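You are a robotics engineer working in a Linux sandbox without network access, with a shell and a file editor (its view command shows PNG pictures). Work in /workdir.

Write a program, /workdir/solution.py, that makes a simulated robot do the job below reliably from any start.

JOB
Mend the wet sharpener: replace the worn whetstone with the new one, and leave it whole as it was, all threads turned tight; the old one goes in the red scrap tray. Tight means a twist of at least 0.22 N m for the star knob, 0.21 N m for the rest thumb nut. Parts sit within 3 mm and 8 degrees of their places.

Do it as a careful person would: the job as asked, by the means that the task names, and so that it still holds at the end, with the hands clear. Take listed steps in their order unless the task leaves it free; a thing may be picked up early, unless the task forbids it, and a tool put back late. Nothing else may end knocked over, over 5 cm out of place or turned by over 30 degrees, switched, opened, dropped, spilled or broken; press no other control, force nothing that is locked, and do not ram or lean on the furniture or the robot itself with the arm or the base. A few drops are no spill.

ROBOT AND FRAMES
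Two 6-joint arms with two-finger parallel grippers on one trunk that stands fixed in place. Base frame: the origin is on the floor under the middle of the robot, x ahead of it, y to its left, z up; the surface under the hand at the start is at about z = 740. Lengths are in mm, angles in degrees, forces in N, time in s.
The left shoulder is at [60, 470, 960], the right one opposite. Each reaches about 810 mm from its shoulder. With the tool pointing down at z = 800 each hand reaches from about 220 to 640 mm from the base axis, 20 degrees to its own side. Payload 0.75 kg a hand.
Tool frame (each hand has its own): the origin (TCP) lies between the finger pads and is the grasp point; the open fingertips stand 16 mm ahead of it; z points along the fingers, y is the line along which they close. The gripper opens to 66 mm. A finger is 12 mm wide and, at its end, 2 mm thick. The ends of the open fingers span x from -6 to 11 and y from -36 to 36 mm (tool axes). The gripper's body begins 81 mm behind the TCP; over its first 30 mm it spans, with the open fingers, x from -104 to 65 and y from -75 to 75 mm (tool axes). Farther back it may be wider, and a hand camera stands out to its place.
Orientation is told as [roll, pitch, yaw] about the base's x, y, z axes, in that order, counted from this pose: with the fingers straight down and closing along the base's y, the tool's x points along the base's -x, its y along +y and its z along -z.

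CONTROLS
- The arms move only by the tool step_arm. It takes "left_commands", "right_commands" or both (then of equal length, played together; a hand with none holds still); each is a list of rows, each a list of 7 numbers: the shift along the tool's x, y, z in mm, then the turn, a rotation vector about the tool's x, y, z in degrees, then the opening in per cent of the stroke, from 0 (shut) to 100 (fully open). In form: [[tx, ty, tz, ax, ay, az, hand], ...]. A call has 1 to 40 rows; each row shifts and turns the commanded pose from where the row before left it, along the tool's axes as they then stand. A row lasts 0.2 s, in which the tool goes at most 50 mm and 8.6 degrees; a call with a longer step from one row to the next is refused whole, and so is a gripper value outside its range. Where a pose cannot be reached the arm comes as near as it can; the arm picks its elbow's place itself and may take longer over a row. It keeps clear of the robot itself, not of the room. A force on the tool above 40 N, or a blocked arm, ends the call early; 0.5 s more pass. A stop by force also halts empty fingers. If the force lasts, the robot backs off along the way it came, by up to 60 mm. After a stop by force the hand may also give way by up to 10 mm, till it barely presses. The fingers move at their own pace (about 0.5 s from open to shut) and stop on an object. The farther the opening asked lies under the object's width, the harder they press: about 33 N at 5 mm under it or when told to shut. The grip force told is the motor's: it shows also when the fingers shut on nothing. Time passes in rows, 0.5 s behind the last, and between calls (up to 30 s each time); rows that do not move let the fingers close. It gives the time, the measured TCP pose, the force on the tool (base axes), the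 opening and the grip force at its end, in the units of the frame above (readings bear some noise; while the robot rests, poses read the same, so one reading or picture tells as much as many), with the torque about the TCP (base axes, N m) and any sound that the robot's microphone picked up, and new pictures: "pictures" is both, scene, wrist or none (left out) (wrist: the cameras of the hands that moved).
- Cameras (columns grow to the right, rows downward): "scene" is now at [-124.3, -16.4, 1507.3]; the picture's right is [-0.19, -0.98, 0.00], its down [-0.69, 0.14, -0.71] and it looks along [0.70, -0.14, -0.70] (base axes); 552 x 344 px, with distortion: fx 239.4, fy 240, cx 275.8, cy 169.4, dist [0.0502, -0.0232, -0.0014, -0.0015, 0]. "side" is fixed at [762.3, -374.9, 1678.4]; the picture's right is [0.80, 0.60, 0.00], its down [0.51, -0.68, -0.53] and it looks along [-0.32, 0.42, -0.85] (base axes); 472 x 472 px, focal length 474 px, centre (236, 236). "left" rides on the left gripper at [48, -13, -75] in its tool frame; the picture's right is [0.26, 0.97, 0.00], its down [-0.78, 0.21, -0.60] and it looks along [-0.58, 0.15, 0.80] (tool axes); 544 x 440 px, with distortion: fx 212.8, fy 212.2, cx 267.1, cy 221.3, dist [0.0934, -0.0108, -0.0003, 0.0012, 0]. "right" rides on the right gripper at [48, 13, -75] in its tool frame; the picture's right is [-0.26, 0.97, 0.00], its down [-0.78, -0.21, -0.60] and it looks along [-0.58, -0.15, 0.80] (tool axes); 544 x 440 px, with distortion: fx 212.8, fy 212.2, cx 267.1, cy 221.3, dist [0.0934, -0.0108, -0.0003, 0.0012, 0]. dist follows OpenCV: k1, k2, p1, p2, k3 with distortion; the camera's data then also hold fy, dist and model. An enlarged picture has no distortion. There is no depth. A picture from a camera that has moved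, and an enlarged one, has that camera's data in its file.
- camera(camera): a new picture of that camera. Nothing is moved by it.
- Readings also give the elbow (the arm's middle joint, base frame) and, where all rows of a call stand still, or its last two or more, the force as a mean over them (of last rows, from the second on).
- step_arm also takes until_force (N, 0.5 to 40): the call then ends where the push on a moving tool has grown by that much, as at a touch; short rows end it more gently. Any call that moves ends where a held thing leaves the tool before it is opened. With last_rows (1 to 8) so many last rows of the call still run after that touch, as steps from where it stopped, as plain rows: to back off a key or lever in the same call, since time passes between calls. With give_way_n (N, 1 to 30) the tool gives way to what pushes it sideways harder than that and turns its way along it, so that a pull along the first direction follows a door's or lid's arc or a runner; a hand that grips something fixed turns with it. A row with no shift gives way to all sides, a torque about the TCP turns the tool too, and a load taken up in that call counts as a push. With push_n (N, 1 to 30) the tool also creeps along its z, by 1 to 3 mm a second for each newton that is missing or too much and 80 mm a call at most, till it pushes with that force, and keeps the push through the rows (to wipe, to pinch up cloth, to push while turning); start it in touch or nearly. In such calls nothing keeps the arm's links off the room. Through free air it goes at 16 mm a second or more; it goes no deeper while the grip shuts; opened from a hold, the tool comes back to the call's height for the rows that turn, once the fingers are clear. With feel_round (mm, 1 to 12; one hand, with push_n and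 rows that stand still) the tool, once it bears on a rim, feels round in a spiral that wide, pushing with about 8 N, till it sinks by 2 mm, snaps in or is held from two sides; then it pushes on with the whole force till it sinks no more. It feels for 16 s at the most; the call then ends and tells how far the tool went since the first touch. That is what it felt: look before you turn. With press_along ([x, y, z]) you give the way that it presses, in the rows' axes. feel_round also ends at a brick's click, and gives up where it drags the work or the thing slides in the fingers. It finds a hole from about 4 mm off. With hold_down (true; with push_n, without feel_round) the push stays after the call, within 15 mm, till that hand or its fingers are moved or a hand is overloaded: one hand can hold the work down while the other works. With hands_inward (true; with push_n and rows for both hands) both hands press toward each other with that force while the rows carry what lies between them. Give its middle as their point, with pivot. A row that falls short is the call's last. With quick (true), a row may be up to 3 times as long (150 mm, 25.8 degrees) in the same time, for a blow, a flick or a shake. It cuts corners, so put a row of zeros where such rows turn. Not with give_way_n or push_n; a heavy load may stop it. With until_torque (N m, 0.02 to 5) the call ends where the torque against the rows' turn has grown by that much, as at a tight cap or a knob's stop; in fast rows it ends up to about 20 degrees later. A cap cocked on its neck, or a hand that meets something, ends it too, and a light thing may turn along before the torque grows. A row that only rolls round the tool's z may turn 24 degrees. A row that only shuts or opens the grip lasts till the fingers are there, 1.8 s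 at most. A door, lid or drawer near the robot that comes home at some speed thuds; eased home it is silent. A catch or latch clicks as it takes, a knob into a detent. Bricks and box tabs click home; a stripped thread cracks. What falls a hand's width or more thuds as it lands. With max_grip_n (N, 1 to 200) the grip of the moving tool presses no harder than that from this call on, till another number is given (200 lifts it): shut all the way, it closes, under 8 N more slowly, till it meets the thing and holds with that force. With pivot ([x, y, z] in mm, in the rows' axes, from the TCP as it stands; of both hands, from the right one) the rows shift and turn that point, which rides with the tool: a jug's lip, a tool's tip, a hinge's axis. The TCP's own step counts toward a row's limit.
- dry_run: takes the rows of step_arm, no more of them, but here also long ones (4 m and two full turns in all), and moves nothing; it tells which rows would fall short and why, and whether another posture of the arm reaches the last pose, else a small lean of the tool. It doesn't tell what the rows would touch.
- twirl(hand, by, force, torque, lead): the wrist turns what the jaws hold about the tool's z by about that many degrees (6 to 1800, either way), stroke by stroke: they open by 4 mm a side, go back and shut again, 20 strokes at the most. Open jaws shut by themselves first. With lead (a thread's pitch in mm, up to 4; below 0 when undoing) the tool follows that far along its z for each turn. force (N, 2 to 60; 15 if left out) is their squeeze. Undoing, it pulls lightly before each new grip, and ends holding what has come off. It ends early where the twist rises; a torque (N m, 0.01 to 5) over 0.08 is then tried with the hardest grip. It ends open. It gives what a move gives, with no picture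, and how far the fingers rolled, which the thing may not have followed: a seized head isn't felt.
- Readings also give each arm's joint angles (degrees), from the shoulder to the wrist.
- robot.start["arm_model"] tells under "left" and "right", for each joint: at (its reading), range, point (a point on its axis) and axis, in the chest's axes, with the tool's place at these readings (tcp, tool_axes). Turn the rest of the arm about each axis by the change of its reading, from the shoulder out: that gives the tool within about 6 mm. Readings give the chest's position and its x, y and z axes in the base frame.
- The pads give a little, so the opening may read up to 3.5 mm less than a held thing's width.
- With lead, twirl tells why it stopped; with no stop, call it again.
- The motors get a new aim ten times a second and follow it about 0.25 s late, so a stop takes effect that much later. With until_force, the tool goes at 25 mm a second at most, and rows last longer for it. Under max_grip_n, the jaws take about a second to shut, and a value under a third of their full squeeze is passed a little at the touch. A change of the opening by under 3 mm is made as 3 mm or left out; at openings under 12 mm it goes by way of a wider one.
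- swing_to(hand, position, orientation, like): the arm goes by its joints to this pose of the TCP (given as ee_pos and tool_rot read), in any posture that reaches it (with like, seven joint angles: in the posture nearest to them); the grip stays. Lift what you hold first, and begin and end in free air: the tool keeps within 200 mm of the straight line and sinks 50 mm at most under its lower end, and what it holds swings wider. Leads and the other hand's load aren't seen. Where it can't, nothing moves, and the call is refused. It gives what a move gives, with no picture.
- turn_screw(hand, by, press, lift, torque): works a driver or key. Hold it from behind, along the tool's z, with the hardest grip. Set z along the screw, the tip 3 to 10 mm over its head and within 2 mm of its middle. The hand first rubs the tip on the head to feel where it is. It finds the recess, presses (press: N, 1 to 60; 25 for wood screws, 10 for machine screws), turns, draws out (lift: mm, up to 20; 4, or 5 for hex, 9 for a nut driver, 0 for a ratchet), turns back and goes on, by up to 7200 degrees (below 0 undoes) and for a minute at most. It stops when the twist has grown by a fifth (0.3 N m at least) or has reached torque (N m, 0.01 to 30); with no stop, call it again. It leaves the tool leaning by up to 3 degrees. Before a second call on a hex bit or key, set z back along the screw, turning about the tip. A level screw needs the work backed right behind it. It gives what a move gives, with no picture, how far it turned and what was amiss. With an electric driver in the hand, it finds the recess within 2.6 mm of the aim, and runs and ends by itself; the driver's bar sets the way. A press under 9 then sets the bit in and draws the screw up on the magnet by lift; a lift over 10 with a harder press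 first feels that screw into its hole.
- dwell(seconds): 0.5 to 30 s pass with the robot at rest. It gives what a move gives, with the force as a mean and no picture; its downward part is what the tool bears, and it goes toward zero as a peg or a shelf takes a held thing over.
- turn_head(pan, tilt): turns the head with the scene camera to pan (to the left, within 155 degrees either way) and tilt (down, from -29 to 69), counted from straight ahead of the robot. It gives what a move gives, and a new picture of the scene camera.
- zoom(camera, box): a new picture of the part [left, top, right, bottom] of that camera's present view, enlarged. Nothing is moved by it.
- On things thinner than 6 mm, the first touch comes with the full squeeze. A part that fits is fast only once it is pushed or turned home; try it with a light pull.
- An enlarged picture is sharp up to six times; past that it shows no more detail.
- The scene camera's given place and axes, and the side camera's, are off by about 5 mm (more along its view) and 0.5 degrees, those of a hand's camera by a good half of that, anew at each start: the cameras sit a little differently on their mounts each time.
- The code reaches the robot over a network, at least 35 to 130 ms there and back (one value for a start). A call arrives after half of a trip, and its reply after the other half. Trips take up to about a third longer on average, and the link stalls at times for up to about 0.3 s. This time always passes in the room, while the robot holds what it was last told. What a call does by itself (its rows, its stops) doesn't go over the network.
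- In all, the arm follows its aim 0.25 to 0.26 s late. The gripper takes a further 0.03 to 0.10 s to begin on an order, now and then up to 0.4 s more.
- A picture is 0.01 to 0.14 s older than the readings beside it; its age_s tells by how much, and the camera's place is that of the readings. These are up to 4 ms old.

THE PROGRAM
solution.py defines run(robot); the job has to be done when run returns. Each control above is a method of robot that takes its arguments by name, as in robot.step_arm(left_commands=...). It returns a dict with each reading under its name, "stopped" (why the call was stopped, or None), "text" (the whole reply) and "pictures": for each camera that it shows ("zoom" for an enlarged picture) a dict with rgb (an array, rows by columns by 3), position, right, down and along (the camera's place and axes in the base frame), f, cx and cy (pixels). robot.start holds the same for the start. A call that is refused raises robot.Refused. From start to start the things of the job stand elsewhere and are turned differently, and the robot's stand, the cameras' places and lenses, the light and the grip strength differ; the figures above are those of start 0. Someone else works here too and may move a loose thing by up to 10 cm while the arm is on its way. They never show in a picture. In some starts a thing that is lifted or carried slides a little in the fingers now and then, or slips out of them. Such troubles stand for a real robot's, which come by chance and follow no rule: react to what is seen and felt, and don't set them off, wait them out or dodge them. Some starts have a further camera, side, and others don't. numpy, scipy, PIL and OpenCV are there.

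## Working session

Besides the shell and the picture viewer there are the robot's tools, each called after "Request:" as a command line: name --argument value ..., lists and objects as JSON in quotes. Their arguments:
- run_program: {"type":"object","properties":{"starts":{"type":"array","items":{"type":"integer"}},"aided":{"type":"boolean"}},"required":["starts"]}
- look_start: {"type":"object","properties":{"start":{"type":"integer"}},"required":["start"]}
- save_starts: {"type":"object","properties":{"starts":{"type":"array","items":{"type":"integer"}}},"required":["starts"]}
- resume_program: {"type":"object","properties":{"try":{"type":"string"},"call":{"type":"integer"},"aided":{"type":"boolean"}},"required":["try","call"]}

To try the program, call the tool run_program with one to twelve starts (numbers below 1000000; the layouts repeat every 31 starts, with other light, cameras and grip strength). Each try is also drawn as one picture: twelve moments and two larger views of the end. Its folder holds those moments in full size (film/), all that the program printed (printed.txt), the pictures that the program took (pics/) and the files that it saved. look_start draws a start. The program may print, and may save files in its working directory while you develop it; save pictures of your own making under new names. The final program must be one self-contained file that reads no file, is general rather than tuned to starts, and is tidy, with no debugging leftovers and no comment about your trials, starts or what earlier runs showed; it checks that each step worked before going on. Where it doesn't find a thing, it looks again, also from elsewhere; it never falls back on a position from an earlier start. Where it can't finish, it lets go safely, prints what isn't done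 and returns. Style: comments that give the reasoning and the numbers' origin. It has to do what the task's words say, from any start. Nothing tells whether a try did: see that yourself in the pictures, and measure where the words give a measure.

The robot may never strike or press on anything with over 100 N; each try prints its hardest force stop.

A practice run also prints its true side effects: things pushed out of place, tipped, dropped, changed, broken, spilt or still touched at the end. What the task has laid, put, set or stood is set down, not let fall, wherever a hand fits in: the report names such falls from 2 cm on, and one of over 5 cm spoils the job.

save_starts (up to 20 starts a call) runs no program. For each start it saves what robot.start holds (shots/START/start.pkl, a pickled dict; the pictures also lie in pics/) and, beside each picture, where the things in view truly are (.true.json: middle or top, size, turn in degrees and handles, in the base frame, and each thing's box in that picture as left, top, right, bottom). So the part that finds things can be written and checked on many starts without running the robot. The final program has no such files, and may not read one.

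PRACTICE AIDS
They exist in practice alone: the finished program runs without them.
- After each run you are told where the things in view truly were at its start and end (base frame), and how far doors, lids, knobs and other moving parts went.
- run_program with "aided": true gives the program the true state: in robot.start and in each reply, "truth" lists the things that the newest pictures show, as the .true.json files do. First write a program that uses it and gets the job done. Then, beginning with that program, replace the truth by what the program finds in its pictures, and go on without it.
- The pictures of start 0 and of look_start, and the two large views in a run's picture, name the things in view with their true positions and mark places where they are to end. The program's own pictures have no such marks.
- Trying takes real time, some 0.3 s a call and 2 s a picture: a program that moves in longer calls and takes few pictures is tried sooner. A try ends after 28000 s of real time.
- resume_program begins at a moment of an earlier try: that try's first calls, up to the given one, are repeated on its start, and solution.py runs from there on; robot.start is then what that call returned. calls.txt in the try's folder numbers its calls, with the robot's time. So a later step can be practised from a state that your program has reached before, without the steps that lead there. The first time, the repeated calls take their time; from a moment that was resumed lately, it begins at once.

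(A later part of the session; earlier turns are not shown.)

View /workdir/v/a.png

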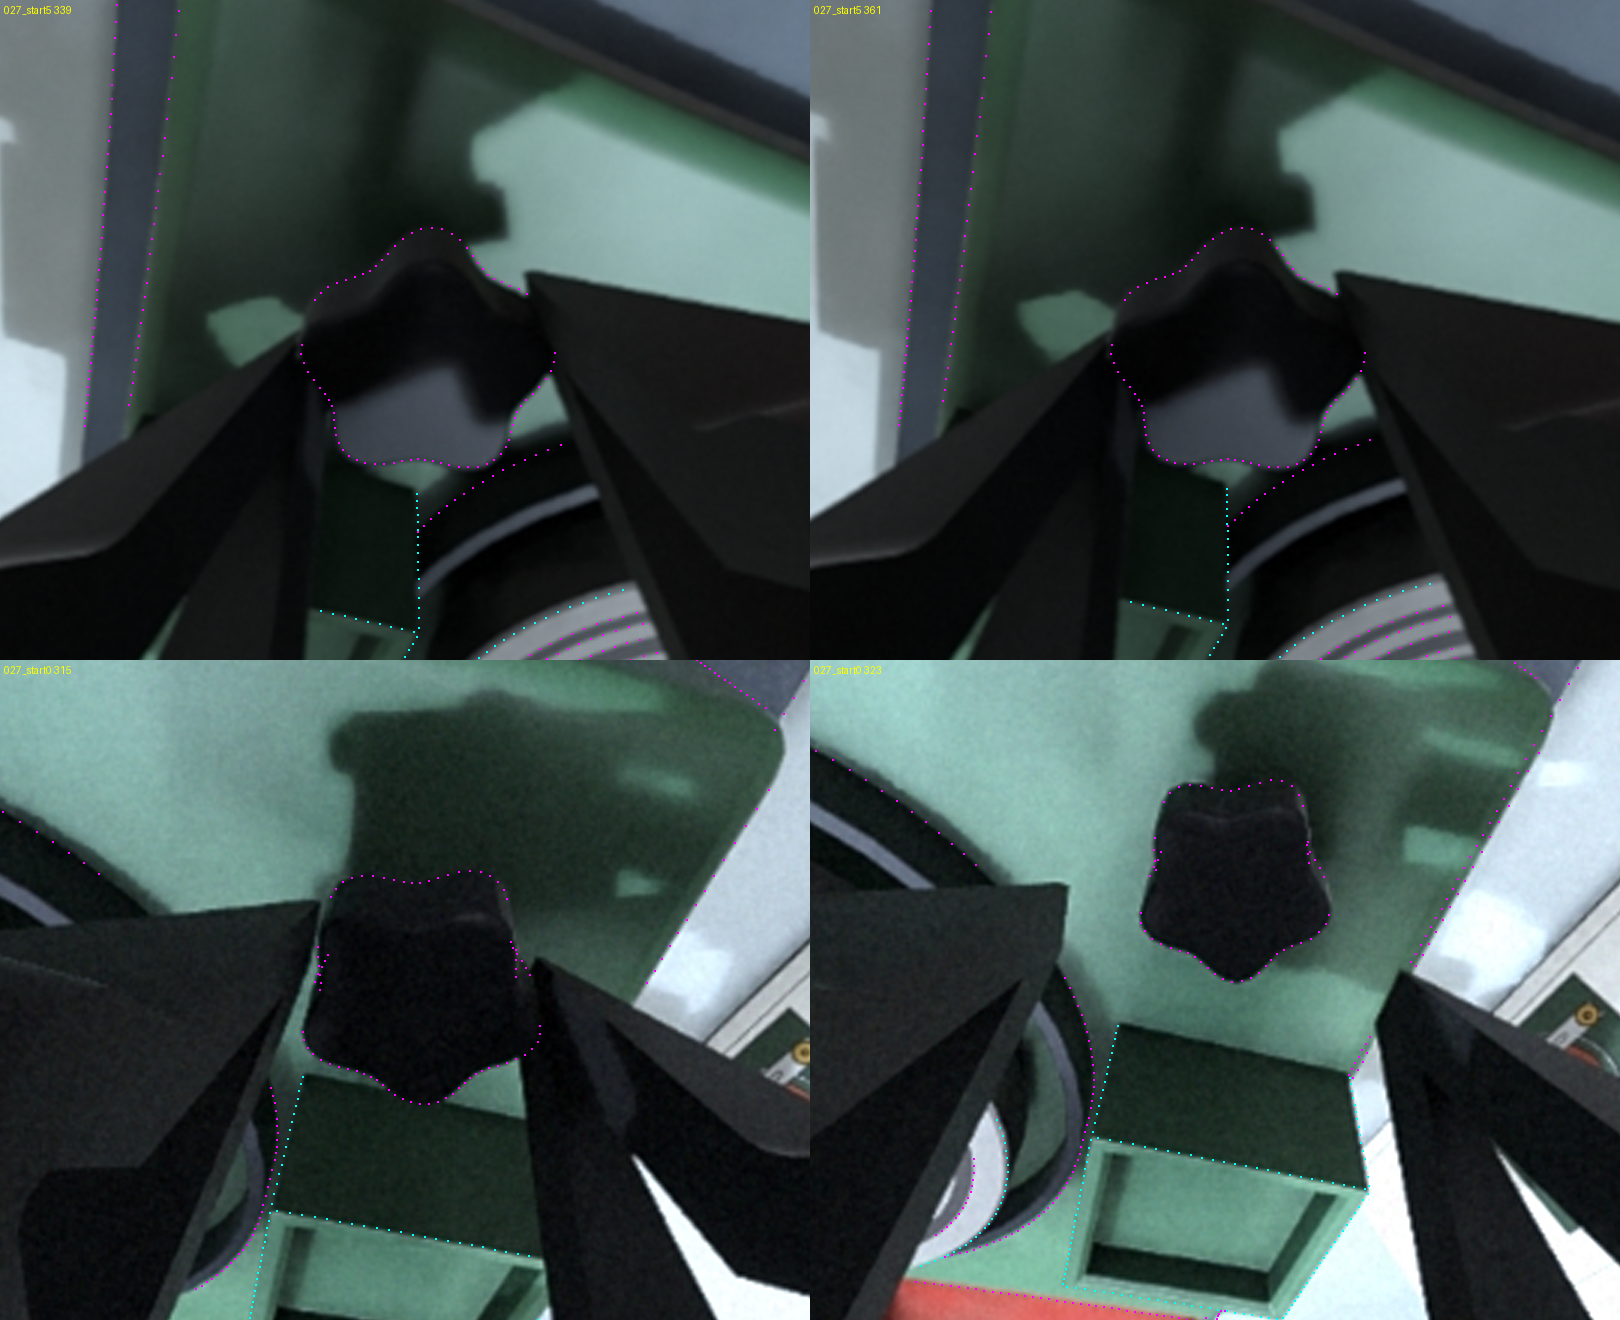

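```bash
cd /workdir && wc -l src/*.py && cat src/1_geometry.py src/2_*.py src/3_*.py
```

```text
  134 src/1_geometry.py
  241 src/2_shapes.py
  206 src/3_vision.py
  162 src/4_model.py
  185 src/5_arm.py
  230 src/6_hand.py
  128 src/7_bench.py
  327 src/8_job.py
 1613 total
"""Replace the worn whetstone of the wet sharpener with the new one.

The sharpener comes apart from the top: drip feeder, two thumb nuts, tool rest, star knob and
flange are laid on its board, the worn stone goes into the tray, and the new stone and the other
parts go back in reverse order, as the leaflet shows.

The fits leave one or two millimetres, and the arms' readings are off by far more than that. So
all places come from the cameras: outline models of the sharpener and its parts are matched to the
edges in the pictures. The match of the sharpener calibrates the hand that took the picture; the
match of a part tells where it lies, or how it sits between the fingers.

Lengths are in mm, angles in degrees, forces in N and torques in N m. A pose is a 4 x 4 matrix,
and is given in the sharpener's frame unless said otherwise: the origin lies on the board's top
under the spindle, x points to the drip feeder, y to the left and z up.
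"""
from collections import namedtuple
from functools import lru_cache

import cv2
import numpy as np
from scipy.spatial import ConvexHull


class Trouble(Exception):
    """A step went wrong in a way that a fresh attempt may put right."""


class GiveUp(Exception):
    """The job cannot be carried on."""


# ------------------------------------------------------------------------------------- geometry

EX, EY, EZ = np.eye(3)
ORIGIN = np.zeros(3)
DOWN = np.diag([-1.0, 1.0, -1.0])       # the tool's axes at roll, pitch and yaw zero


def length(v):
    return np.linalg.norm(v, axis=-1)


def unit(v):
    v = np.asarray(v, float)
    return v / np.maximum(length(v), 1e-9)[..., None]


def turn(vector):
    """The rotation matrix of a rotation vector."""
    return cv2.Rodrigues(np.radians(np.asarray(vector, float)))[0]


def turn_vector(R):
    """The rotation vector of a rotation matrix."""
    skew = np.array([R[2, 1] - R[1, 2], R[0, 2] - R[2, 0], R[1, 0] - R[0, 1]]) / 2
    return unit(skew) * np.degrees(np.arctan2(length(skew), (np.trace(R) - 1) / 2))


def frame(R=np.eye(3), place=ORIGIN):
    T = np.eye(4)
    T[:3, :3], T[:3, 3] = R, place
    return T


def at(x=0, y=0, z=0, yaw=0):
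    """The pose of an upright thing."""
    return frame(turn(yaw * EZ), (x, y, z))


def down(place, yaw=0, pitch=0):
    """The pose of a tool that points down; pitch leans the hand to its camera's side."""
    return frame(turn(yaw * EZ) @ turn(-pitch * EY) @ DOWN, place)


def up(T, by):
    return at(z=by) @ T


def inverse(T):
    return frame(T[:3, :3].T, -T[:3, :3].T @ T[:3, 3])


def apply(T, points):
    return np.asarray(points, float) @ T[:3, :3].T + T[:3, 3]


def shifted(T, change, pivot):
    """T, shifted by change[:3] and turned about the pivot by change[3:]."""
    R = turn(change[3:])
    return frame(R, pivot + change[:3] - R @ pivot) @ T


def offset(T, reference, point=ORIGIN):
    """The shift (of a point that rides with the pose) and the turn from the reference to T."""
    return np.r_[apply(T, point) - apply(reference, point),
                 turn_vector(T[:3, :3] @ reference[:3, :3].T)]


def heading(v):
    return np.degrees(np.arctan2(v[1], v[0]))


def upright(T):
    return at(*T[:3, 3], heading(T[:, 0]))


def tilt(T):
    return np.degrees(np.arccos(min(1.0, abs(T[2, 2]))))


def spaced(low, high, step):
    """Even steps, none longer than step, from low to high."""
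    return np.linspace(low, high, int(np.ceil(abs(high - low) / step)) + 1)


def eased(count):
    """Shares of a way, slow at both ends, with no step longer than one in count."""
    return (1 - np.cos(np.linspace(0, np.pi, int(count * np.pi / 2) + 2)[1:])) / 2


def lattice(*axes):
    return np.stack(np.meshgrid(*axes, indexing="ij"), -1).reshape(-1, len(axes))


def variances(*spreads):
    return np.diag(np.square(np.hstack(spreads).astype(float)))


def kalman(state, covariance, slope, residual, noise):
    """A state and its covariance after a measurement that differs by residual."""
    gain = covariance @ slope.T @ np.linalg.inv(slope @ covariance @ slope.T + noise)
    return state + gain @ residual, covariance - gain @ slope @ covariance


# --------------------------------------------------------------------------------------- shapes
# A shape tells which of its edges face an eye, which lines of sight it blocks and which ground it
# covers. Edges are rows of 12 numbers: a point, the edge's direction, the outward direction and
# a tone, which is how the shape's colour differs from its background's (a direction in Lab).
# Going by colour differences rather than colours makes the match indifferent to light and cast.

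ANY = (0, 0, 0)
DARK, BRIGHT = (-1, 0, 0), (1, 0, 0)
GREEN, BLUE, RED = (0, -1, 0), (0, 0, -1), (0, 0.9, 0.45)
ORANGE, BRASS = (0.1, 0.7, 0.7), (0.3, 0, 0.95)
BLACK_ON_GREEN = (-0.7, 0.7, 0)


def edge_rows(points, along, outward, tone, keep=slice(None)):
    columns = [np.broadcast_to(c, points.shape) for c in (points, along, outward, tone)]
    return np.hstack(columns)[keep]


def straight_edge(a, b, outward, tone, step):
    count = max(4, int(length(b - a) / step))
    shares = (np.arange(count) + 0.5) / count
    return edge_rows(a + shares[:, None] * (b - a), unit(b - a), outward, tone)


def compass(radius, step):
    """Angles round a circle, about step apart on it, and the outward direction at each."""
    count = max(15, int(2 * np.pi * radius / step))
    angles = (np.arange(count) + 0.5) * 2 * np.pi / count
    return angles, np.stack([np.cos(angles), np.sin(angles), np.zeros(count)], 1)


def slab_span(eye, sights, low, high):
    """The shares of the lines of sight at which they enter and leave the range low to high."""
    sights = np.where(np.abs(sights) < 1e-9, 1e-9, sights)
    a, b = (low - eye) / sights, (high - eye) / sights
    return np.minimum(a, b), np.maximum(a, b)


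def tube_span(eye, sights, radius):
    """As slab_span, for an endless tube round the z axis."""
    square = length(sights[:, :2]) ** 2 + 1e-12
    middle = -(sights[:, :2] @ eye[:2]) / square
    room = middle ** 2 - (eye[:2] @ eye[:2] - radius ** 2) / square
    half = np.sqrt(np.maximum(room, 0))
    return np.where(room > 0, middle - half, 9.0), np.where(room > 0, middle + half, -9.0)


class Round:
    """An upright cylinder or ring. show names the edges that are sharp enough to match:
    top, far (the top's far half), foot, side, bore and floor (the bore's lower end)."""

    def __init__(self, radius, z, place=(0, 0), bore=0, tone=ANY, show=""):
        self.radius, self.bore, self.tone, self.show = radius, bore, tone, show.split()
        self.bottom, self.top = z
        self.axis = np.array([*place, 0.0])
        self.middle = self.axis + self.top * EZ

    def edges(self, eye, step):
        eye = eye - self.axis
        for name in self.show:
            if name == "side":
                yield from self.sides(eye, step)
                continue
            radius, sign = (self.bore, -1) if name in ("bore", "floor") else (self.radius, 1)
            _, out = compass(radius, step)
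            rim, along = self.axis + radius * out, np.cross(EZ, out)
            facing = sign * (out @ eye - radius) > 0
            if name in ("foot", "floor"):
                yield edge_rows(rim + self.bottom * EZ, along, -EZ, self.tone, facing)
            else:
                # Where the wall faces the eye, the top borders on the shape's own colour.
                tone = np.where(facing[:, None], 0, self.tone)
                keep = ~facing if name == "far" else slice(None)
                yield edge_rows(rim + self.top * EZ, along, sign * out, tone, keep)

    def sides(self, eye, step):
        distance = length(eye[:2])
        if distance > 1.3 * self.radius:
            for sign in (-1, 1):
                angle = np.arctan2(eye[1], eye[0]) + sign * np.arccos(self.radius / distance)
                out = np.array([np.cos(angle), np.sin(angle), 0])
                foot = self.axis + self.radius * out
                yield straight_edge(foot + (self.bottom + 0.5) * EZ, foot + (self.top - 0.5) * EZ,
                                    out, self.tone, step)

    def hides(self, eye, sights, grow):
        eye = eye - self.axis
        a, b = slab_span(eye[2], sights[:, 2], self.bottom - grow, self.top + grow)
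        c, d = tube_span(eye, sights, self.radius + grow)
        enter, leave = np.maximum(np.maximum(a, c), 0), np.minimum(np.minimum(b, d), 1)
        if not self.bore:
            return enter < leave
        c, d = tube_span(eye, sights, self.bore - grow)
        return (enter < leave) & ((enter < c) | (d < leave))

    def covers(self, points):
        distance = np.hypot(points[:, 0] - self.axis[0], points[:, 1] - self.axis[1])
        return (distance <= self.radius) & (distance >= self.bore)


class Star(Round):
    """An upright prism whose radius swells five times round by the height of its lobes."""

    def __init__(self, radius, lobe, z, tone):
        super().__init__(radius, z, tone=tone)
        self.lobe = lobe

    def edges(self, eye, step):
        angles, out = compass(self.radius, step)
        radius = (self.radius + self.lobe * np.cos(5 * angles))[:, None]
        swell = (-5 * self.lobe * np.sin(5 * angles))[:, None]
        rim, along = radius * out, unit(radius * np.cross(EZ, out) + swell * out)
        normal = np.cross(along, EZ)
        facing = (normal * (eye - rim)).sum(1) > 0
        yield edge_rows(rim + self.top * EZ, along, normal, self.tone, ~facing)
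        yield edge_rows(rim + self.bottom * EZ, along, -EZ, self.tone, facing)

    def hides(self, eye, sights, grow):
        # The shape's own edges (grow < 0) can only be hidden by its core.
        core = Round(self.radius + np.sign(grow) * self.lobe, (self.bottom, self.top))
        return core.hides(eye, sights, grow)


class Spot:
    """A flat round patch that differs in tone from what surrounds it."""

    def __init__(self, radius, z, tone, place=(0, 0)):
        self.radius, self.top, self.tone, self.middle = radius, z, tone, np.array([*place, z])

    def edges(self, eye, step):
        _, out = compass(self.radius, step)
        yield edge_rows(self.middle + self.radius * out, np.cross(EZ, out), out, self.tone)

    def hides(self, eye, sights, grow):
        return np.zeros(len(sights), bool)

    def covers(self, points):
        return np.zeros(len(points), bool)


class Block:
    """A box with edges rounded by soft; with a wall, it is open at the top. show names the edges to
    match: top, side and foot on the outline, and with crease also between two faces in view."""

    def __init__(self, x, y, z, soft=0, wall=np.inf, tone=ANY, show=""):
        self.low, self.high = np.array([x, y, z], float).T
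        self.soft, self.wall, self.tone, self.show = soft, wall, tone, show.split()
        self.middle, self.top = (self.low + self.high) / 2, z[1]

    def edges(self, eye, step):
        half = (self.high - self.low) / 2 - self.soft
        for axis in range(3):
            along, across, over = np.roll(np.eye(3), -axis, 0)
            for u, v in ((a * across, b * over) for a in (-1, 1) for b in (-1, 1)):
                if ("foot", "side", "top")[int((u + v)[2]) + 1] in self.show:
                    middle, run = self.middle + (u + v) * half, along * half
                    for normal, outward, tone in self.rims(eye - middle, u, v):
                        rim = middle + self.soft * normal
                        yield straight_edge(rim - run, rim + run, outward, tone, step)

    def rims(self, eye, u, v):
        """How the rounded edge between the faces that look along u and v shows to the eye."""
        a, b = eye @ u, eye @ v
        if min(a, b) > self.soft:
            if "crease" in self.show:
                yield unit(u + v), u, ANY
            return
        graze = np.arccos(min(1.0, self.soft / max(np.hypot(a, b), 1e-9)))
        for angle in (np.arctan2(b, a) - graze, np.arctan2(b, a) + graze):
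            if np.cos(angle) > 0 and np.sin(angle) > 0:
                normal = np.cos(angle) * u + np.sin(angle) * v
                yield normal, normal, self.tone

    def hides(self, eye, sights, grow):
        inset = 0.42 * self.soft - grow         # 1 - 1 / sqrt(3): inside the rounded corners
        enter, leave = slab_span(eye, sights, self.low + inset, self.high - inset)
        return (np.maximum(enter.max(1), 0) < np.minimum(leave.min(1), 1)) & np.isinf(self.wall)

    def covers(self, points):
        depth = np.minimum(points[:, :2] - self.low[:2], self.high[:2] - points[:, :2]).min(1)
        return (depth >= 0) & (depth <= self.wall)


class Hull:
    """A dark convex body, with some lines on it to match."""

    def __init__(self, corners, lines=()):
        self.middle, self.lines = np.mean(corners, 0), lines
        self.planes = ConvexHull(corners).equations

    def edges(self, eye, step):
        for a, b in self.lines:
            normal = unit(np.cross(b - a, eye - a))
            yield straight_edge(a, b, normal * np.sign(normal @ (a - self.middle)), DARK, step)

    def hides(self, eye, sights, grow):
        height = self.planes[:, :3] @ eye + self.planes[:, 3] - grow
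        slope = sights @ self.planes[:, :3].T
        crossing = -height / np.where(np.abs(slope) < 1e-9, 1e-9, slope)
        return np.where(slope < 0, crossing, 0).max(1) < np.where(slope >= 0, crossing, 1).min(1)


class Body:
    """Shapes that move as one."""

    def __init__(self, shapes, pose=np.eye(4)):
        self.shapes, self.pose = shapes, pose

    def moved(self, move):
        return Body(self.shapes, move @ self.pose)


class Relief:
    """A map of how high things stand on and round the board. The hands always come straight
    from above, so a hand that clears this map also has a free way there and back."""

    CELL = 2.0
    X, Y = spaced(-300, 400, CELL), spaced(-640, 640, CELL)

    def __init__(self, bodies, margin):
        """Everything counts as wider by the margin."""
        maps = [self.chart(tuple(b.shapes), *b.pose[:3, 3], heading(b.pose[:, 0])) for b in bodies]
        size = 2 * int(round(margin / self.CELL)) + 1
        disc = cv2.getStructuringElement(cv2.MORPH_ELLIPSE, (size, size))
        self.heights = cv2.dilate(np.max(maps, 0), disc)

    @staticmethod
    @lru_cache(32)
    def chart(shapes, x, y, z, yaw):
        local = apply(inverse(at(x, y, 0, yaw)), lattice(Relief.X, Relief.Y, [0]))
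        tops = [np.where(shape.covers(local), shape.top + z, TABLE) for shape in shapes]
        return np.float32(np.max(tops, 0)).reshape(len(Relief.X), len(Relief.Y))

    def under(self, points):
        cells = np.rint((points[:, :2] - (self.X[0], self.Y[0])) / self.CELL).astype(int)
        return self.heights[tuple(np.clip(cells, 0, np.subtract(self.heights.shape, 1)).T)]

    def clearance(self, points):
        return (points[:, 2] - self.under(points)).min()


# --------------------------------------------------------------------------------------- vision

# move: the rigid correction of the bodies; share, count: the edge points that found an edge in
# the picture; information: the inverse covariance of the correction.
Match = namedtuple("Match", "move share count information")


class View:
    """A picture with its camera. told is the camera's pose in the base frame as the robot gives
    it; pose is the best knowledge of it."""

    def __init__(self, picture):
        rgb = np.ascontiguousarray(picture["rgb"], np.float32) / 255
        self.lab = cv2.cvtColor(cv2.GaussianBlur(rgb, (0, 0), 0.7), cv2.COLOR_RGB2Lab)
        self.size = np.array(rgb.shape[1::-1])
        self.focal = np.array([picture["f"], picture.get("fy", picture["f"])])
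        self.centre = np.array([picture["cx"], picture["cy"]]) - 0.5    # counts from pixel middles
        self.distortion = picture.get("dist", np.zeros(5))
        u, _, v = np.linalg.svd(np.transpose([picture[k] for k in ("right", "down", "along")]))
        self.pose = self.told = frame(u @ v, picture["position"])

    @property
    def eye(self):
        return self.pose[:3, 3]

    def pixel_size(self, point):
        return length(point - self.eye) / self.focal[0]

    def project(self, points):
        local = (points - self.eye) @ self.pose[:3, :3]
        depth = np.maximum(local[..., 2], 1e-3)
        x, y = local[..., 0] / depth, local[..., 1] / depth
        square = np.minimum(x * x + y * y, 4.0)     # the lens polynomial folds back farther out
        k1, k2, p1, p2, k3 = self.distortion
        radial = 1 + square * (k1 + square * (k2 + square * k3))
        u = x * radial + 2 * p1 * x * y + p2 * (square + 2 * x * x)
        v = y * radial + 2 * p2 * x * y + p1 * (square + 2 * y * y)
        return np.stack([u, v], -1) * self.focal + self.centre

    def shows(self, points):
        pixels = self.project(points)
        ahead = unit(points - self.eye) @ self.pose[:3, 2] > 0.45
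        return ahead & ((pixels > 3) & (pixels < self.size - 4)).all(-1)

    def gradients(self, blur):
        """The colour step across and down the picture, scaled to the height of a sharp edge."""
        lab = cv2.GaussianBlur(self.lab, (0, 0), blur)
        return [cv2.Sobel(lab, -1, *order) / 8 * 2.5 * blur for order in ((1, 0), (0, 1))]


def hidden(eye, points, bodies, grow, short):
    """Which points lie behind the bodies, were these larger by grow. The last stretch (short) of
    each line of sight is left out, so that a thing doesn't hide what it merely touches."""
    sights = points - eye - short * unit(points - eye)
    result = np.zeros(len(points), bool)
    for body in bodies:
        local_eye, local_sights = apply(inverse(body.pose), eye), sights @ body.pose[:3, :3]
        for shape in body.shapes:
            result |= shape.hides(local_eye, local_sights, grow)
    return result


class Outline:
    """Points on the edges that the bodies show to a camera, some pixels (spacing) apart, each
    with its tone and with the outward normal of its edge in the picture. With others given, it
    holds only the points that are in the picture and not behind those."""

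    def __init__(self, view, bodies, others=None, spacing=4.0):
        rows = [np.zeros((0, 12))]
        for body in bodies:
            eye, R = apply(inverse(body.pose), view.eye), body.pose[:3, :3]
            for shape in body.shapes:
                step = spacing * view.pixel_size(apply(body.pose, shape.middle))
                rows += [np.hstack([apply(body.pose, e[:, :3]), e[:, 3:6] @ R.T, e[:, 6:9] @ R.T,
                                    e[:, 9:]]) for e in shape.edges(eye, step)]
        rows = np.vstack(rows)
        if others is not None:
            rows = rows[view.shows(rows[:, :3])]
            rows = rows[~hidden(view.eye, rows[:, :3], others, 0.7, 5)]
        rows = rows[~hidden(view.eye, rows[:, :3], bodies, -0.25, 0.3)]
        self.points, along, outward, self.tones = np.split(rows, 4, axis=1)
        self.pixels = view.project(self.points)
        self.tangents = unit(view.project(self.points + 0.1 * along) - self.pixels)
        normals = self.tangents[:, ::-1] * (1, -1)
        outward = view.project(self.points + 0.1 * outward) - self.pixels
        self.normals = normals * np.where((outward * normals).sum(1) < 0, -1, 1)[:, None]

    def contrast(self, steps):
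        """How well the colour steps from outside to inside agree with the points' tones."""
        toned = np.maximum((steps * self.tones).sum(-1), 0)
        return np.where(self.tones.any(1), toned, length(steps))

    def nearby_edges(self, view, reach):
        """The four strongest edges within reach (pixels) of each point: their distance along the
        normal, and a weight that is a half for a step of 6 in Lab. Steps under 2.5 are grain."""
        distances = np.arange(-reach - 2, reach + 2.1, 0.5)
        line = self.pixels + distances[:, None, None] * self.normals
        colours = np.mean([sample(view.lab, line + aside * self.tangents)
                           for aside in (-1.2, 0, 1.2)], 0)
        profile = self.contrast(colours[:-4] - colours[4:]).T
        before, middle, after = profile[:, :-2], profile[:, 1:-1], profile[:, 2:]
        height = np.where((middle > before) & (middle >= after) & (middle > 2.5), middle, 0)
        bend = np.minimum(before - 2 * middle + after, -1e-6)
        peak = np.where(height > 0, distances[3:-3] + 0.25 * (before - after) / bend, 0)
        best = np.argsort(-height, 1)[:, :4]
        peak, height = np.take_along_axis(peak, best, 1), np.take_along_axis(height, best, 1)
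        return peak, height / (height + 6)

    def sway(self, view, pivot):
        """How far each point moves along its normal per mm of shift and per degree of turn."""
        shifts = np.transpose([((view.project(self.points + 0.01 * axis) - self.pixels)
                                * self.normals).sum(1) / 0.01 for axis in np.eye(3)])
        return np.hstack([shifts, np.radians(np.cross(self.points - pivot, shifts))])

    def scores(self, view, gradients, placings):
        """For each placing of all the points: how well the picture's edges run through them."""
        right, below = (sample(g, view.project(placings), cv2.BORDER_CONSTANT) for g in gradients)
        across = -right * self.normals[:, :1] - below * self.normals[:, 1:]
        along = length(right * self.tangents[:, :1] + below * self.tangents[:, 1:])
        # An edge of any tone is met by chance more often, so it counts half.
        strength = self.contrast(across) * np.where(self.tones.any(1), 1, 0.5)
        strength = np.maximum(strength - along, 0)
        # Edges that run alike say the same, so each direction counts as much as any other.
        weights = 1 / (np.abs(self.normals @ self.normals.T) ** 16).sum(1)
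        return strength / (strength + 8) @ weights / weights.sum()


def sample(image, pixels, border=cv2.BORDER_REPLICATE):
    pixels = np.clip(pixels, -9, 9999).astype(np.float32)
    return cv2.remap(image, pixels[..., 0], pixels[..., 1], cv2.INTER_LINEAR, borderMode=border)


def match(view, bodies, others, pivot, covariance, reaches):
    """Move the bodies, as far as the covariance (of shift and turn about the pivot) makes likely,
    so that their outline lies on the picture's edges. Each point pulls toward the edges near it,
    ever more narrowly, so that shadows and strange edges lose their hold."""
    prior, move = np.linalg.inv(covariance), np.eye(4)
    for reach in reaches:
        outline = Outline(view, [body.moved(move) for body in bodies], others)
        if len(outline.points) < 8:
            return Match(np.eye(4), 0, 0, prior)
        distances, weights = outline.nearby_edges(view, reach)
        sway, change = outline.sway(view, apply(move, pivot)), np.zeros(6)
        pull_home = -prior @ offset(move, np.eye(4), pivot)
        for width in np.geomspace(reach / 2, 0.7, 7):
            near = weights * np.exp(-0.5 * ((distances - (sway @ change)[:, None]) / width) ** 2)
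            # 0.15 stands for "none of these edges"; neighbours err alike, so four count as one.
            near /= (near.sum(1, keepdims=True) + 0.15) * 4 * width ** 2
            information = sway.T * near.sum(1) @ sway + prior
            change = np.linalg.solve(information, sway.T @ (near * distances).sum(1) + pull_home)
        move = shifted(move, change, apply(move, pivot))
    found = ((np.abs(distances - (sway @ change)[:, None]) < 1.2) & (weights > 0)).any(1)
    return Match(move, found.mean(), found.sum(), information)


def best_move(view, bodies, others, moves, blur):
    """Of the given rigid moves, the one that lays the bodies' outline best on the picture."""
    outline = Outline(view, bodies, others, spacing=6)
    if len(moves) == 1 or not len(outline.points):
        return np.eye(4)
    moves = np.array(moves)
    placings = outline.points @ moves[:, :3, :3].transpose(0, 2, 1) + moves[:, None, :3, 3]
    return moves[outline.scores(view, view.gradients(blur), placings).argmax()]


def fit(view, body, others, moves, covariance, reaches=(6, 3)):
    """The body's pose and its match, starting from the best of the given moves."""
    body = body.moved(best_move(view, [body], others, moves, 1.5))
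    found = match(view, [body], others, body.pose[:3, 3], covariance, reaches)
    return found.move @ body.pose, found


def aim_camera(view, bodies, others, span, covariance):
    """Correct the view's pose by bodies whose places are known. The camera may be turned by up
    to span degrees from where it is believed to point."""
    if span:
        sweep = spaced(-span, span, span / 7)
        turns = lattice(sweep, sweep, sweep[3:-3:2]) @ view.pose[:3, :3].T
        moves = [shifted(np.eye(4), np.r_[ORIGIN, vector], view.eye) for vector in turns]
        view.pose = inverse(best_move(view, bodies, others, moves, 2.2)) @ view.pose
    found = match(view, bodies, others, view.eye, covariance, (8, 4, 3) if span else (6, 3))
    view.pose = inverse(found.move) @ view.pose
    return found


def likely_poses(view, shapes, centre, span, yaws, support):
    """The best few upright poses for the shapes within span (in x and y) of the centre, best
    first. support gives the height at which they would stand at each place."""
    pixel, gradients, found = view.pixel_size(centre), view.gradients(1.4), []
    # The outline changes with the line of sight, so the area is split in tiles of 60 pixels.
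    tiles = np.ceil(np.multiply(span, (2, 2)) / (60 * pixel))
    half = span / tiles
    shifts = lattice(*(spaced(-h, h, 2.5 * pixel) for h in half), [0])
    for tile in lattice(*((2 * np.arange(n) + 1 - n) * h for n, h in zip(tiles, half)), [0]):
        places = centre + tile + shifts
        places[:, 2] = support(places)
        if not view.shows(places).any():
            continue
        middle = np.median(places, 0)
        for yaw in yaws:
            outline = Outline(view, [Body(shapes, at(*middle, yaw))], spacing=5)
            scores = outline.scores(view, gradients, outline.points + (places - middle)[:, None])
            found.append((scores.max(), at(*places[scores.argmax()], yaw)))
    return [pose for _, pose in sorted(found, key=lambda pair: -pair[0])[:6]]
```

```bash
cd /workdir && cat src/4_*.py src/5_*.py
```

```text
# ---------------------------------------------------------------------------------------- model
# The sizes are those of the sharpener, its parts and the gripper, as measured in pictures.

TABLE = -12                             # the board is 12 thick
BOARD_HEIGHT = 740 - TABLE              # over the floor; the table's height is given as 740
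DECK = 76                               # the top of the green housing
MIDDLE = np.array([30.0, 0, DECK])      # of the housing; edges to match crowd round it
POSTS = ((-47, 95), (-47, -95))

SHARPENER = Body([
    Block((-120, 180), (-390, 390), (TABLE, 0), tone=DARK, show="top"),                 # board
    Block((-100, 149.5), (-120, 120), (4, DECK), soft=8, tone=GREEN, show="top side"),  # housing
    Round(80, (DECK, 91), bore=75.5, tone=BLACK_ON_GREEN, show="far side foot"),        # trough
    Block((83, 145), (-31, 31), (DECK, 114.6), show="top side crease"),         # feeder's socket
    Round(22.5, (DECK, 91.4)),                                      # boss that centres the stone
    *(Round(11, (DECK, 113), post, tone=DARK, show="side") for post in POSTS),
    *(Round(4, (113, 136), post) for post in POSTS),                            # threaded studs
    *(Spot(2.75, 137, BRIGHT, post) for post in POSTS)])
SPINDLE = Body([Round(5, (91, 133)), Spot(3, 134, BRIGHT)])
# The leaflet leans back behind the board; these steps enclose it.
LEAFLET = Body([Block((205 + 20 * k, 400), (-260, 260), (TABLE, 50 + 48 * k)) for k in range(5)])

TIPS = 16.2                             # how far the fingertips stand ahead of the TCP
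PADS = np.array([2, 0, TIPS - 5])       # the middle of the pads' last 10 mm


def finger_pair(gap, corners):
    """Both fingers' corners in the tool's frame, from one finger's with y counted from its pad."""
    return [(np.array(corners) + (0, gap / 2, 0)) * (1, sign, 1) for sign in (-1, 1)]


def finger_ends(gap):
    """The fingers' last 47 mm, with the three edges of each that the hand's camera sees sharply."""
    corners = [(7.9, -0.2, 15.2), (-1.5, -0.2, 15.2), (-18, 4.3, -31.7), (7.9, 2.85, 15.2),
               (13.7, 14.7, -12.9), (-1.5, 2.85, 15.2), (21.3, 4.3, -31.7), (17.6, 22.6, -31.7),
               (-18, 22.6, -31.7)]
    return Body([Hull(c, (c[0:2], c[1:3], c[3:5])) for c in finger_pair(gap, corners)])


# Sections through a finger, from its tip to the gripper's body: z, and the ranges of x and y.
FINGER = ((TIPS, (-2, 8), (0, 3)), (-32, (-19, 22), (4.7, 23)), (-50, (-25, 27), (6.5, 28)),
          (-81, (-25, 27), (9.5, 32)))
FINGER_SECTIONS = np.array([lattice(x, y, [z]) for z, x, y in FINGER])
# The gripper's body as the robot's description gives it, and the camera's mount behind that.
GRIPPER = np.vstack([lattice(spaced(-104, 65, 13), spaced(-75, 75, 13), [-81]),
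                     lattice((-104, 70), spaced(-75, 75, 13), (-96, -111, -130, -150))])


def fingers(gap):
    return Body([Hull(c) for c in finger_pair(gap, FINGER_SECTIONS.reshape(-1, 3))])


def hand_points(gap):
    """Points all over the hand, in the tool's frame."""
    edges = np.linspace(FINGER_SECTIONS[:-1], FINGER_SECTIONS[1:], 7).reshape(-1, 3)
    return np.vstack([GRIPPER, *finger_pair(gap, edges)])


def grips(tips, pitches, yaws=(0,), asides=(0,)):
    """Tool poses in a part's frame, with the fingertips that high over the part's base and the
    gap's middle that far aside from its axis. Pitch gives a hand more reach."""
    return [at(yaw=yaw) @ down((0, aside, tips + 5), 0, pitch) @ frame(place=-PADS)
            for yaw in yaws for pitch in pitches for aside in asides]


class Part(Body):
    """A loose thing; its frame lies in the middle of its base.

    period: the turn after which it looks the same, 0 if it is round
    seat: its pose on the whole sharpener
    entry: how far over the seat its base is clear of the spindle, studs or socket
    width, opening: the gap of the fingers when they hold it, and when they come down round it
    stand: where it is best laid aside, on the left; mirrored for the right hand
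    tight: the twist that the job asks for its thread
    """

    def __init__(self, name, shapes, period=0, seat=None, entry=0, grips=(), width=0, opening=0,
                 weight=0, stand=None, tight=None):
        super().__init__(shapes, seat)
        self.name, self.period, self.seat, self.entry = name, period, seat, entry
        self.grips, self.width, self.opening, self.weight = grips, width, opening, weight
        self.stand, self.tight = stand, tight
        self.spins = [at(yaw=yaw) for yaw in range(0, 360, period or 15)]
        self.height = max(shape.top for shape in shapes)
        ground = lattice(*2 * [spaced(-112, 112, 4)], [0])
        self.outline = ground[np.any([shape.covers(ground) for shape in shapes], 0)]
        self.radius = length(self.outline).max()
        self.untouched = seat is not None

    def guided(self, pose):
        """How far the part has to rise from that pose to be clear of its spindle or socket."""
        beside, over = length((pose - self.seat)[:2, 3]), (pose - self.seat)[2, 3]
        return max(0, self.entry - over) if beside < 15 else 0


def make_feeder():
    shapes = [Block((-25, 25), (-25, 25), (0, 64.2), soft=4, show="top side"),
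              Round(16.5, (64.2, 72.3), tone=BLUE, show="far side foot"),
              Block((-69, -25), (-3.5, 3.5), (12, 32))]
    # The fingertips stay above the spout, so the feeder can be taken by either pair of faces.
    return Part("drip feeder", shapes, 360, at(114, 0, 103), entry=11.6, width=48.9, opening=64,
                grips=grips(39, range(-40, 41, 8), (0, 90, 180, 270)), weight=1.0, stand=(-92, 360))


def make_nut(side, post, stand):
    shapes = [Round(13.4, (0, 16), bore=4.5, tone=BRASS, show="far side"), Spot(4.5, 16, DARK)]
    return Part(side + " thumb nut", shapes, 0, at(*post, 121), entry=16, width=27.5, opening=44,
                grips=grips(5, spaced(-12, 12, 6)), weight=0.3, stand=stand, tight=0.21)


def make_rest():
    shapes = [Block((-12.7, 12.7), (-109.6, 109.6), (0, 8), tone=BRIGHT, show="top foot"),
              Block((-3, 3), (-60, 60), (8, 19.5), show="top crease"),
              *(Spot(4.7, 8, DARK, (0, y)) for _, y in POSTS)]
    # Held a little off its middle, the rib's near end shows in the hand's camera.
    ribs = [grip @ at(x=9) for grip in grips(10.5, (0,), (90, 270))]
    return Part("tool rest", shapes, 360, at(-47, 0, 113), entry=24, width=5.4, opening=20,
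                grips=ribs, weight=1.0, stand=(-44, 275))


def make_knob():
    # One pad lies on a lobe, the other across the hollow opposite.
    return Part("star knob", [Star(16.3, 1.87, (9.75, 21), DARK), Round(9, (0, 9.75))], 72,
                at(0, 0, 119, -18), entry=15, width=32.4, opening=52,
                grips=grips(6, spaced(-12, 12, 6), (90, 270)), weight=0.2, stand=(100, 80), tight=0.22)


def make_flange():
    shapes = [Round(28.8, (0, 4), tone=BRIGHT, show="far foot"),
              Round(12.7, (4, 14), bore=6.05, show="top bore")]
    return Part("stone flange", shapes, 0, at(0, 0, 105), entry=29, width=25.1, opening=42,
                grips=grips(6.5, spaced(-14, 14, 7)), weight=0.4, stand=(-94, 288))


def make_stone(name, shapes):
    # A stone is wider than the gripper and is taken by its wall. The hand leans so that the inner
    # finger passes beside the spindle; at more than 32 degrees the stone would droop.
    return Part(name, shapes, 0, at(0, 0, 85), entry=6.4, width=39.5, opening=47,
                grips=grips(9.5, (24, 32), asides=(-45, 45)), weight=4.5, stand=(-45, 200))


def make_worn_stone():
    grooves = map(Spot, (35.4, 38.5, 42, 47.9, 53, 56.9), 6 * [20], 3 * (BRIGHT, DARK))
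    return make_stone("worn stone", [Round(64.7, (0, 20), bore=25, show="top"), *grooves])


def make_new_stone():
    stone = make_stone("new stone", [Round(64.7, (0, 20), bore=25, tone=ORANGE,
                                           show="top side foot bore floor")])
    stone.pose, stone.untouched = None, False
    return stone


BATTENS = 12                            # the new stone waits on battens this high
TRAY_FLOOR = 4


def make_tray():
    return Part("scrap tray", [Block((-93, 93), (-93, 93), (0, TRAY_FLOOR)),
                               Block((-93, 93), (-93, 93), (0, 22), 3.7, 6, RED, "top")], 90)


# ----------------------------------------------------------------------------------------- arms

class Linkage:
    """An arm's geometry in the base frame; the sizes are those of robot.start["arm_model"].
    With all six joints at zero the arm stands straight up."""

    LINKS = np.array([ORIGIN, (59.55, 0, 300), 300 * EZ, ORIGIN, ORIGIN, 199.74 * EZ])
    UPPER_ARM, FOREARM, HAND = length(LINKS[[1, 2, 5]])
    CRANK = np.degrees(np.arctan2(LINKS[1, 0], LINKS[1, 2]))
    LOW, HIGH = np.array([(-175, -104, 2, -175, -105, -175), (175, 70, 178, 175, 126, 175)])

    def __init__(self, sign, chest):
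        self.sign, self.shoulder = sign, np.add(chest, (60, 470 * sign, 0))
        self.axes = np.array([-sign * EZ, EY, EY, -sign * EZ, EY, -sign * EZ])
        # Here, ahead of its shoulder, the hand neither hides the board nor hinders the other.
        self.idle = self.joints(down(self.shoulder + (200, 70 * sign, 80)))

    def frames(self, q):
        T = frame(place=self.shoulder)
        for angle, axis, link in zip(q, self.axes, self.LINKS):
            yield T
            R = turn(angle * axis)
            T = T @ frame(R, R @ link)
        yield T

    def pose(self, q):
        return list(self.frames(q))[-1]

    def slope(self, q, point=ORIGIN):
        """The shift of a point of the tool, and its turn, per degree of each joint."""
        *joints, tool = self.frames(q)
        axes = np.array([T[:3, :3] @ axis for T, axis in zip(joints, self.axes)])
        arms = apply(tool, point) - np.array(joints)[:, :3, 3]
        return np.hstack([np.radians(np.cross(axes, arms)), axes]).T

    def levers(self, q, point=ORIGIN):
        """The lever (m) with which a weight at that point bears on each joint."""
        return -np.degrees(self.slope(q, point)[2]) / 1000

    def wrist(self, tool):
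        """The wrist's middle as seen from the shoulder."""
        return tool[:3, 3] - self.HAND * tool[:3, 2] - self.shoulder

    def joints(self, tool):
        """The joint angles for a pose, with the elbow up."""
        wrist, a, b = self.wrist(tool), self.UPPER_ARM, self.FOREARM
        bend = np.arccos(np.clip((wrist @ wrist - a * a - b * b) / (2 * a * b), -1, 1))
        lift = (np.arctan2(wrist[2], length(wrist[:2]))
                + np.arctan2(b * np.sin(bend), a + b * np.cos(bend)))
        shoulder, elbow = 90 - np.degrees(lift) - self.CRANK, np.degrees(bend) + self.CRANK
        R = (turn(heading(wrist) * EZ) @ turn((shoulder + elbow) * EY)).T @ tool[:3, :3]
        return np.array([-self.sign * heading(wrist), shoulder, elbow, -self.sign * heading(R[:, 2]),
                         np.degrees(np.arccos(np.clip(R[2, 2], -1, 1))),
                         -self.sign * heading((-R[2, 0], R[2, 1]))])


class Drive:
    """Moves an arm's joints to given angles.

    A soft joint with friction stays put while its command lies within some play of it, and is
    dragged along beyond that. So a command runs ahead of its joint by the play, and above it by
    the droop under the arm's weight and the load. What this leaves over is learnt as it goes.
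    """

    # In degrees, and degrees per m of lever; from how the readings follow small steps.
    PLAY = np.array([0.28, 0.16, 0.28, 0.16, 0.13, 0.27])
    PLAY_PER_LEVER = np.array([0, 1.1, 0.46, 0, 0, 0])
    DROOP_PER_LEVER = np.array([0, 2.7, 0.48, 5.2, 3.6, 0])
    STIFFNESS = np.array([1.4, 1.4, 1.4, 0.35, 0.35, 0.17])     # N m per degree
    JITTER = 0.5        # each new command lands about this far (mm) from where it is sent
    STROKE = 66

    def __init__(self, robot, side):
        self.robot, self.side = robot, side
        self.arm = Linkage(1 if side == "left" else -1, robot.start["chest position"])
        self.opening, self.weight, self.load_point = self.STROKE, 0, ORIGIN
        self.bias, self.extra_play = np.zeros(6), np.zeros(6)
        self.read(robot.start)
        self.restart()

    def read(self, reply):
        self.reply, self.gap = reply, reply[self.side + "_finger_gap"]
        roll, pitch, yaw = reply[self.side + "_tool_rot"]
        tool = frame(turn(yaw * EZ) @ turn(pitch * EY) @ turn(roll * EX) @ DOWN,
                     reply[self.side + "_ee_pos"])
        # Joints and pose are both rounded to 0.1; each is the sharper in other directions.
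        q = np.delete(reply[self.side + "_joint angles"], 2)
        self.q, _ = kalman(q, np.eye(6), self.arm.slope(q), offset(tool, self.arm.pose(q)),
                           variances(3 * [2], 3 * [1]))
        self.twist = tool[:3, 2] @ reply[self.side + "_ft_torque"]

    def restart(self):
        """At the start and after a stop the command is not told; it must be about the one that
        keeps the arm where it is. Its error is a rigid move about where it stands now."""
        self.command = self.aim(self.q, 0)
        self.anchor = self.command[:3, 3]
        self.doubt = variances(3 * [3], 3 * [0.4], 6 * [0.12], 6 * [0.07])

    def play(self, q):
        return self.PLAY + self.PLAY_PER_LEVER * np.abs(self.arm.levers(q)) + self.extra_play

    def aim(self, q, way):
        """The command that leaves the joints at q when they come this way (1, -1, or 0: idle)."""
        droop = (self.DROOP_PER_LEVER * self.arm.levers(q)
                 + self.weight * self.arm.levers(q, self.load_point) / self.STIFFNESS)
        return self.arm.pose(q - droop - self.bias + way * self.play(q))

    def row(self, shift=ORIGIN, spin=ORIGIN):
        self.command = self.command @ frame(turn(spin), shift)
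        return [*map(float, shift), *map(float, spin), 100 * self.opening / self.STROKE]

    def rows_to(self, aim):
        """Rows to that command, within a row's limits of 50 mm and 8.6 degrees."""
        count = int((length(offset(aim, self.command).reshape(2, 3)) / (49, 8.5)).max()) + 1
        for left in range(count, 0, -1):
            step = inverse(self.command) @ aim
            yield self.row(step[:3, 3] / left, turn_vector(step[:3, :3]) / left)

    def run(self, rows, **options):
        """Play the rows. Returns why the robot stopped early, if it did."""
        for first in range(0, len(rows), 40):
            self.read(self.robot.step_arm(**{self.side + "_commands": rows[first:first + 40]},
                                          **options))
            if self.reply["stopped"]:
                self.restart()
                break
        return self.reply["stopped"]

    def follow(self, path, free=True, **options):
        """Go through the joint angles of the path, about a row each. Only a move through free
        air tells anything about the arm itself."""
        start, q, way, rows = self.q, self.q, np.zeros(6), []
        for goal in path:
            moving = np.abs(goal - q) > 0.04        # less is lost in the readings' rounding
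            q, way = np.where(moving, goal, q), np.where(moving, np.sign(goal - q), way)
            rows += self.rows_to(self.aim(q, way))
        stopped = self.run(rows, **options)
        if stopped:
            raise Trouble(stopped)
        if free:
            self.learn(q, way, np.abs(q - start))

    def learn(self, expected, way, distance):
        """Share the joints' miss out among the command's error, their bias and their play."""
        miss, slipped = self.q - expected, (way == 0) & (np.abs(self.q - expected) > 0.12)
        way = np.where(slipped, np.sign(miss), way)
        miss += slipped * way * self.play(expected)
        rigid = np.eye(6)
        rigid[:3, 3:] = np.radians(np.cross(np.eye(3), self.command[:3, 3] - self.anchor)).T
        gearing = np.linalg.pinv(self.arm.slope(expected), 1e-4)
        slope = np.hstack([gearing @ rigid, np.eye(6), -np.diag(way)])
        # The straighter the arm, the farther its joints turn for the command's jitter.
        scatter = np.hypot(0.1, self.JITTER * length(gearing[:, :3]))
        # The bias wanders with the posture, and a miss far beyond the usual means it has jumped.
        jump = np.maximum(np.abs(miss) - 3 * scatter, 0)
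        self.doubt += variances(np.zeros(6), 0.02 + 0.004 * np.minimum(distance, 25) + jump / 2,
                                6 * [0.01])
        noise = variances(np.where(way == 0, 99, scatter))
        change, self.doubt = kalman(np.zeros(18), self.doubt, slope, miss, noise)
        self.command = shifted(self.command, change[:6], self.anchor)
        self.bias += change[6:12]
        self.extra_play = np.clip(self.extra_play + change[12:], -0.12, 0.4)

    def relax(self, **options):
        """Put the commands in the middle of the play, where the joints hold best."""
        self.follow([self.q], free=False, **options)

    def picture(self):
        self.relax(pictures="wrist")
        return self.reply["pictures"][self.side]

    def bear(self, weight, point=ORIGIN):
        self.weight, self.load_point = weight, point
        self.relax()

    def set_jaws(self, opening):
        self.opening = opening
        self.run([self.row()])

    def roll(self, angle, step=24, **options):
        """Turn the last joint alone, clockwise as seen from behind the tool."""
        count = int(np.ceil(abs(angle) / step))
        return self.run([self.row(spin=angle / count * EZ) for _ in range(count)], **options)
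```

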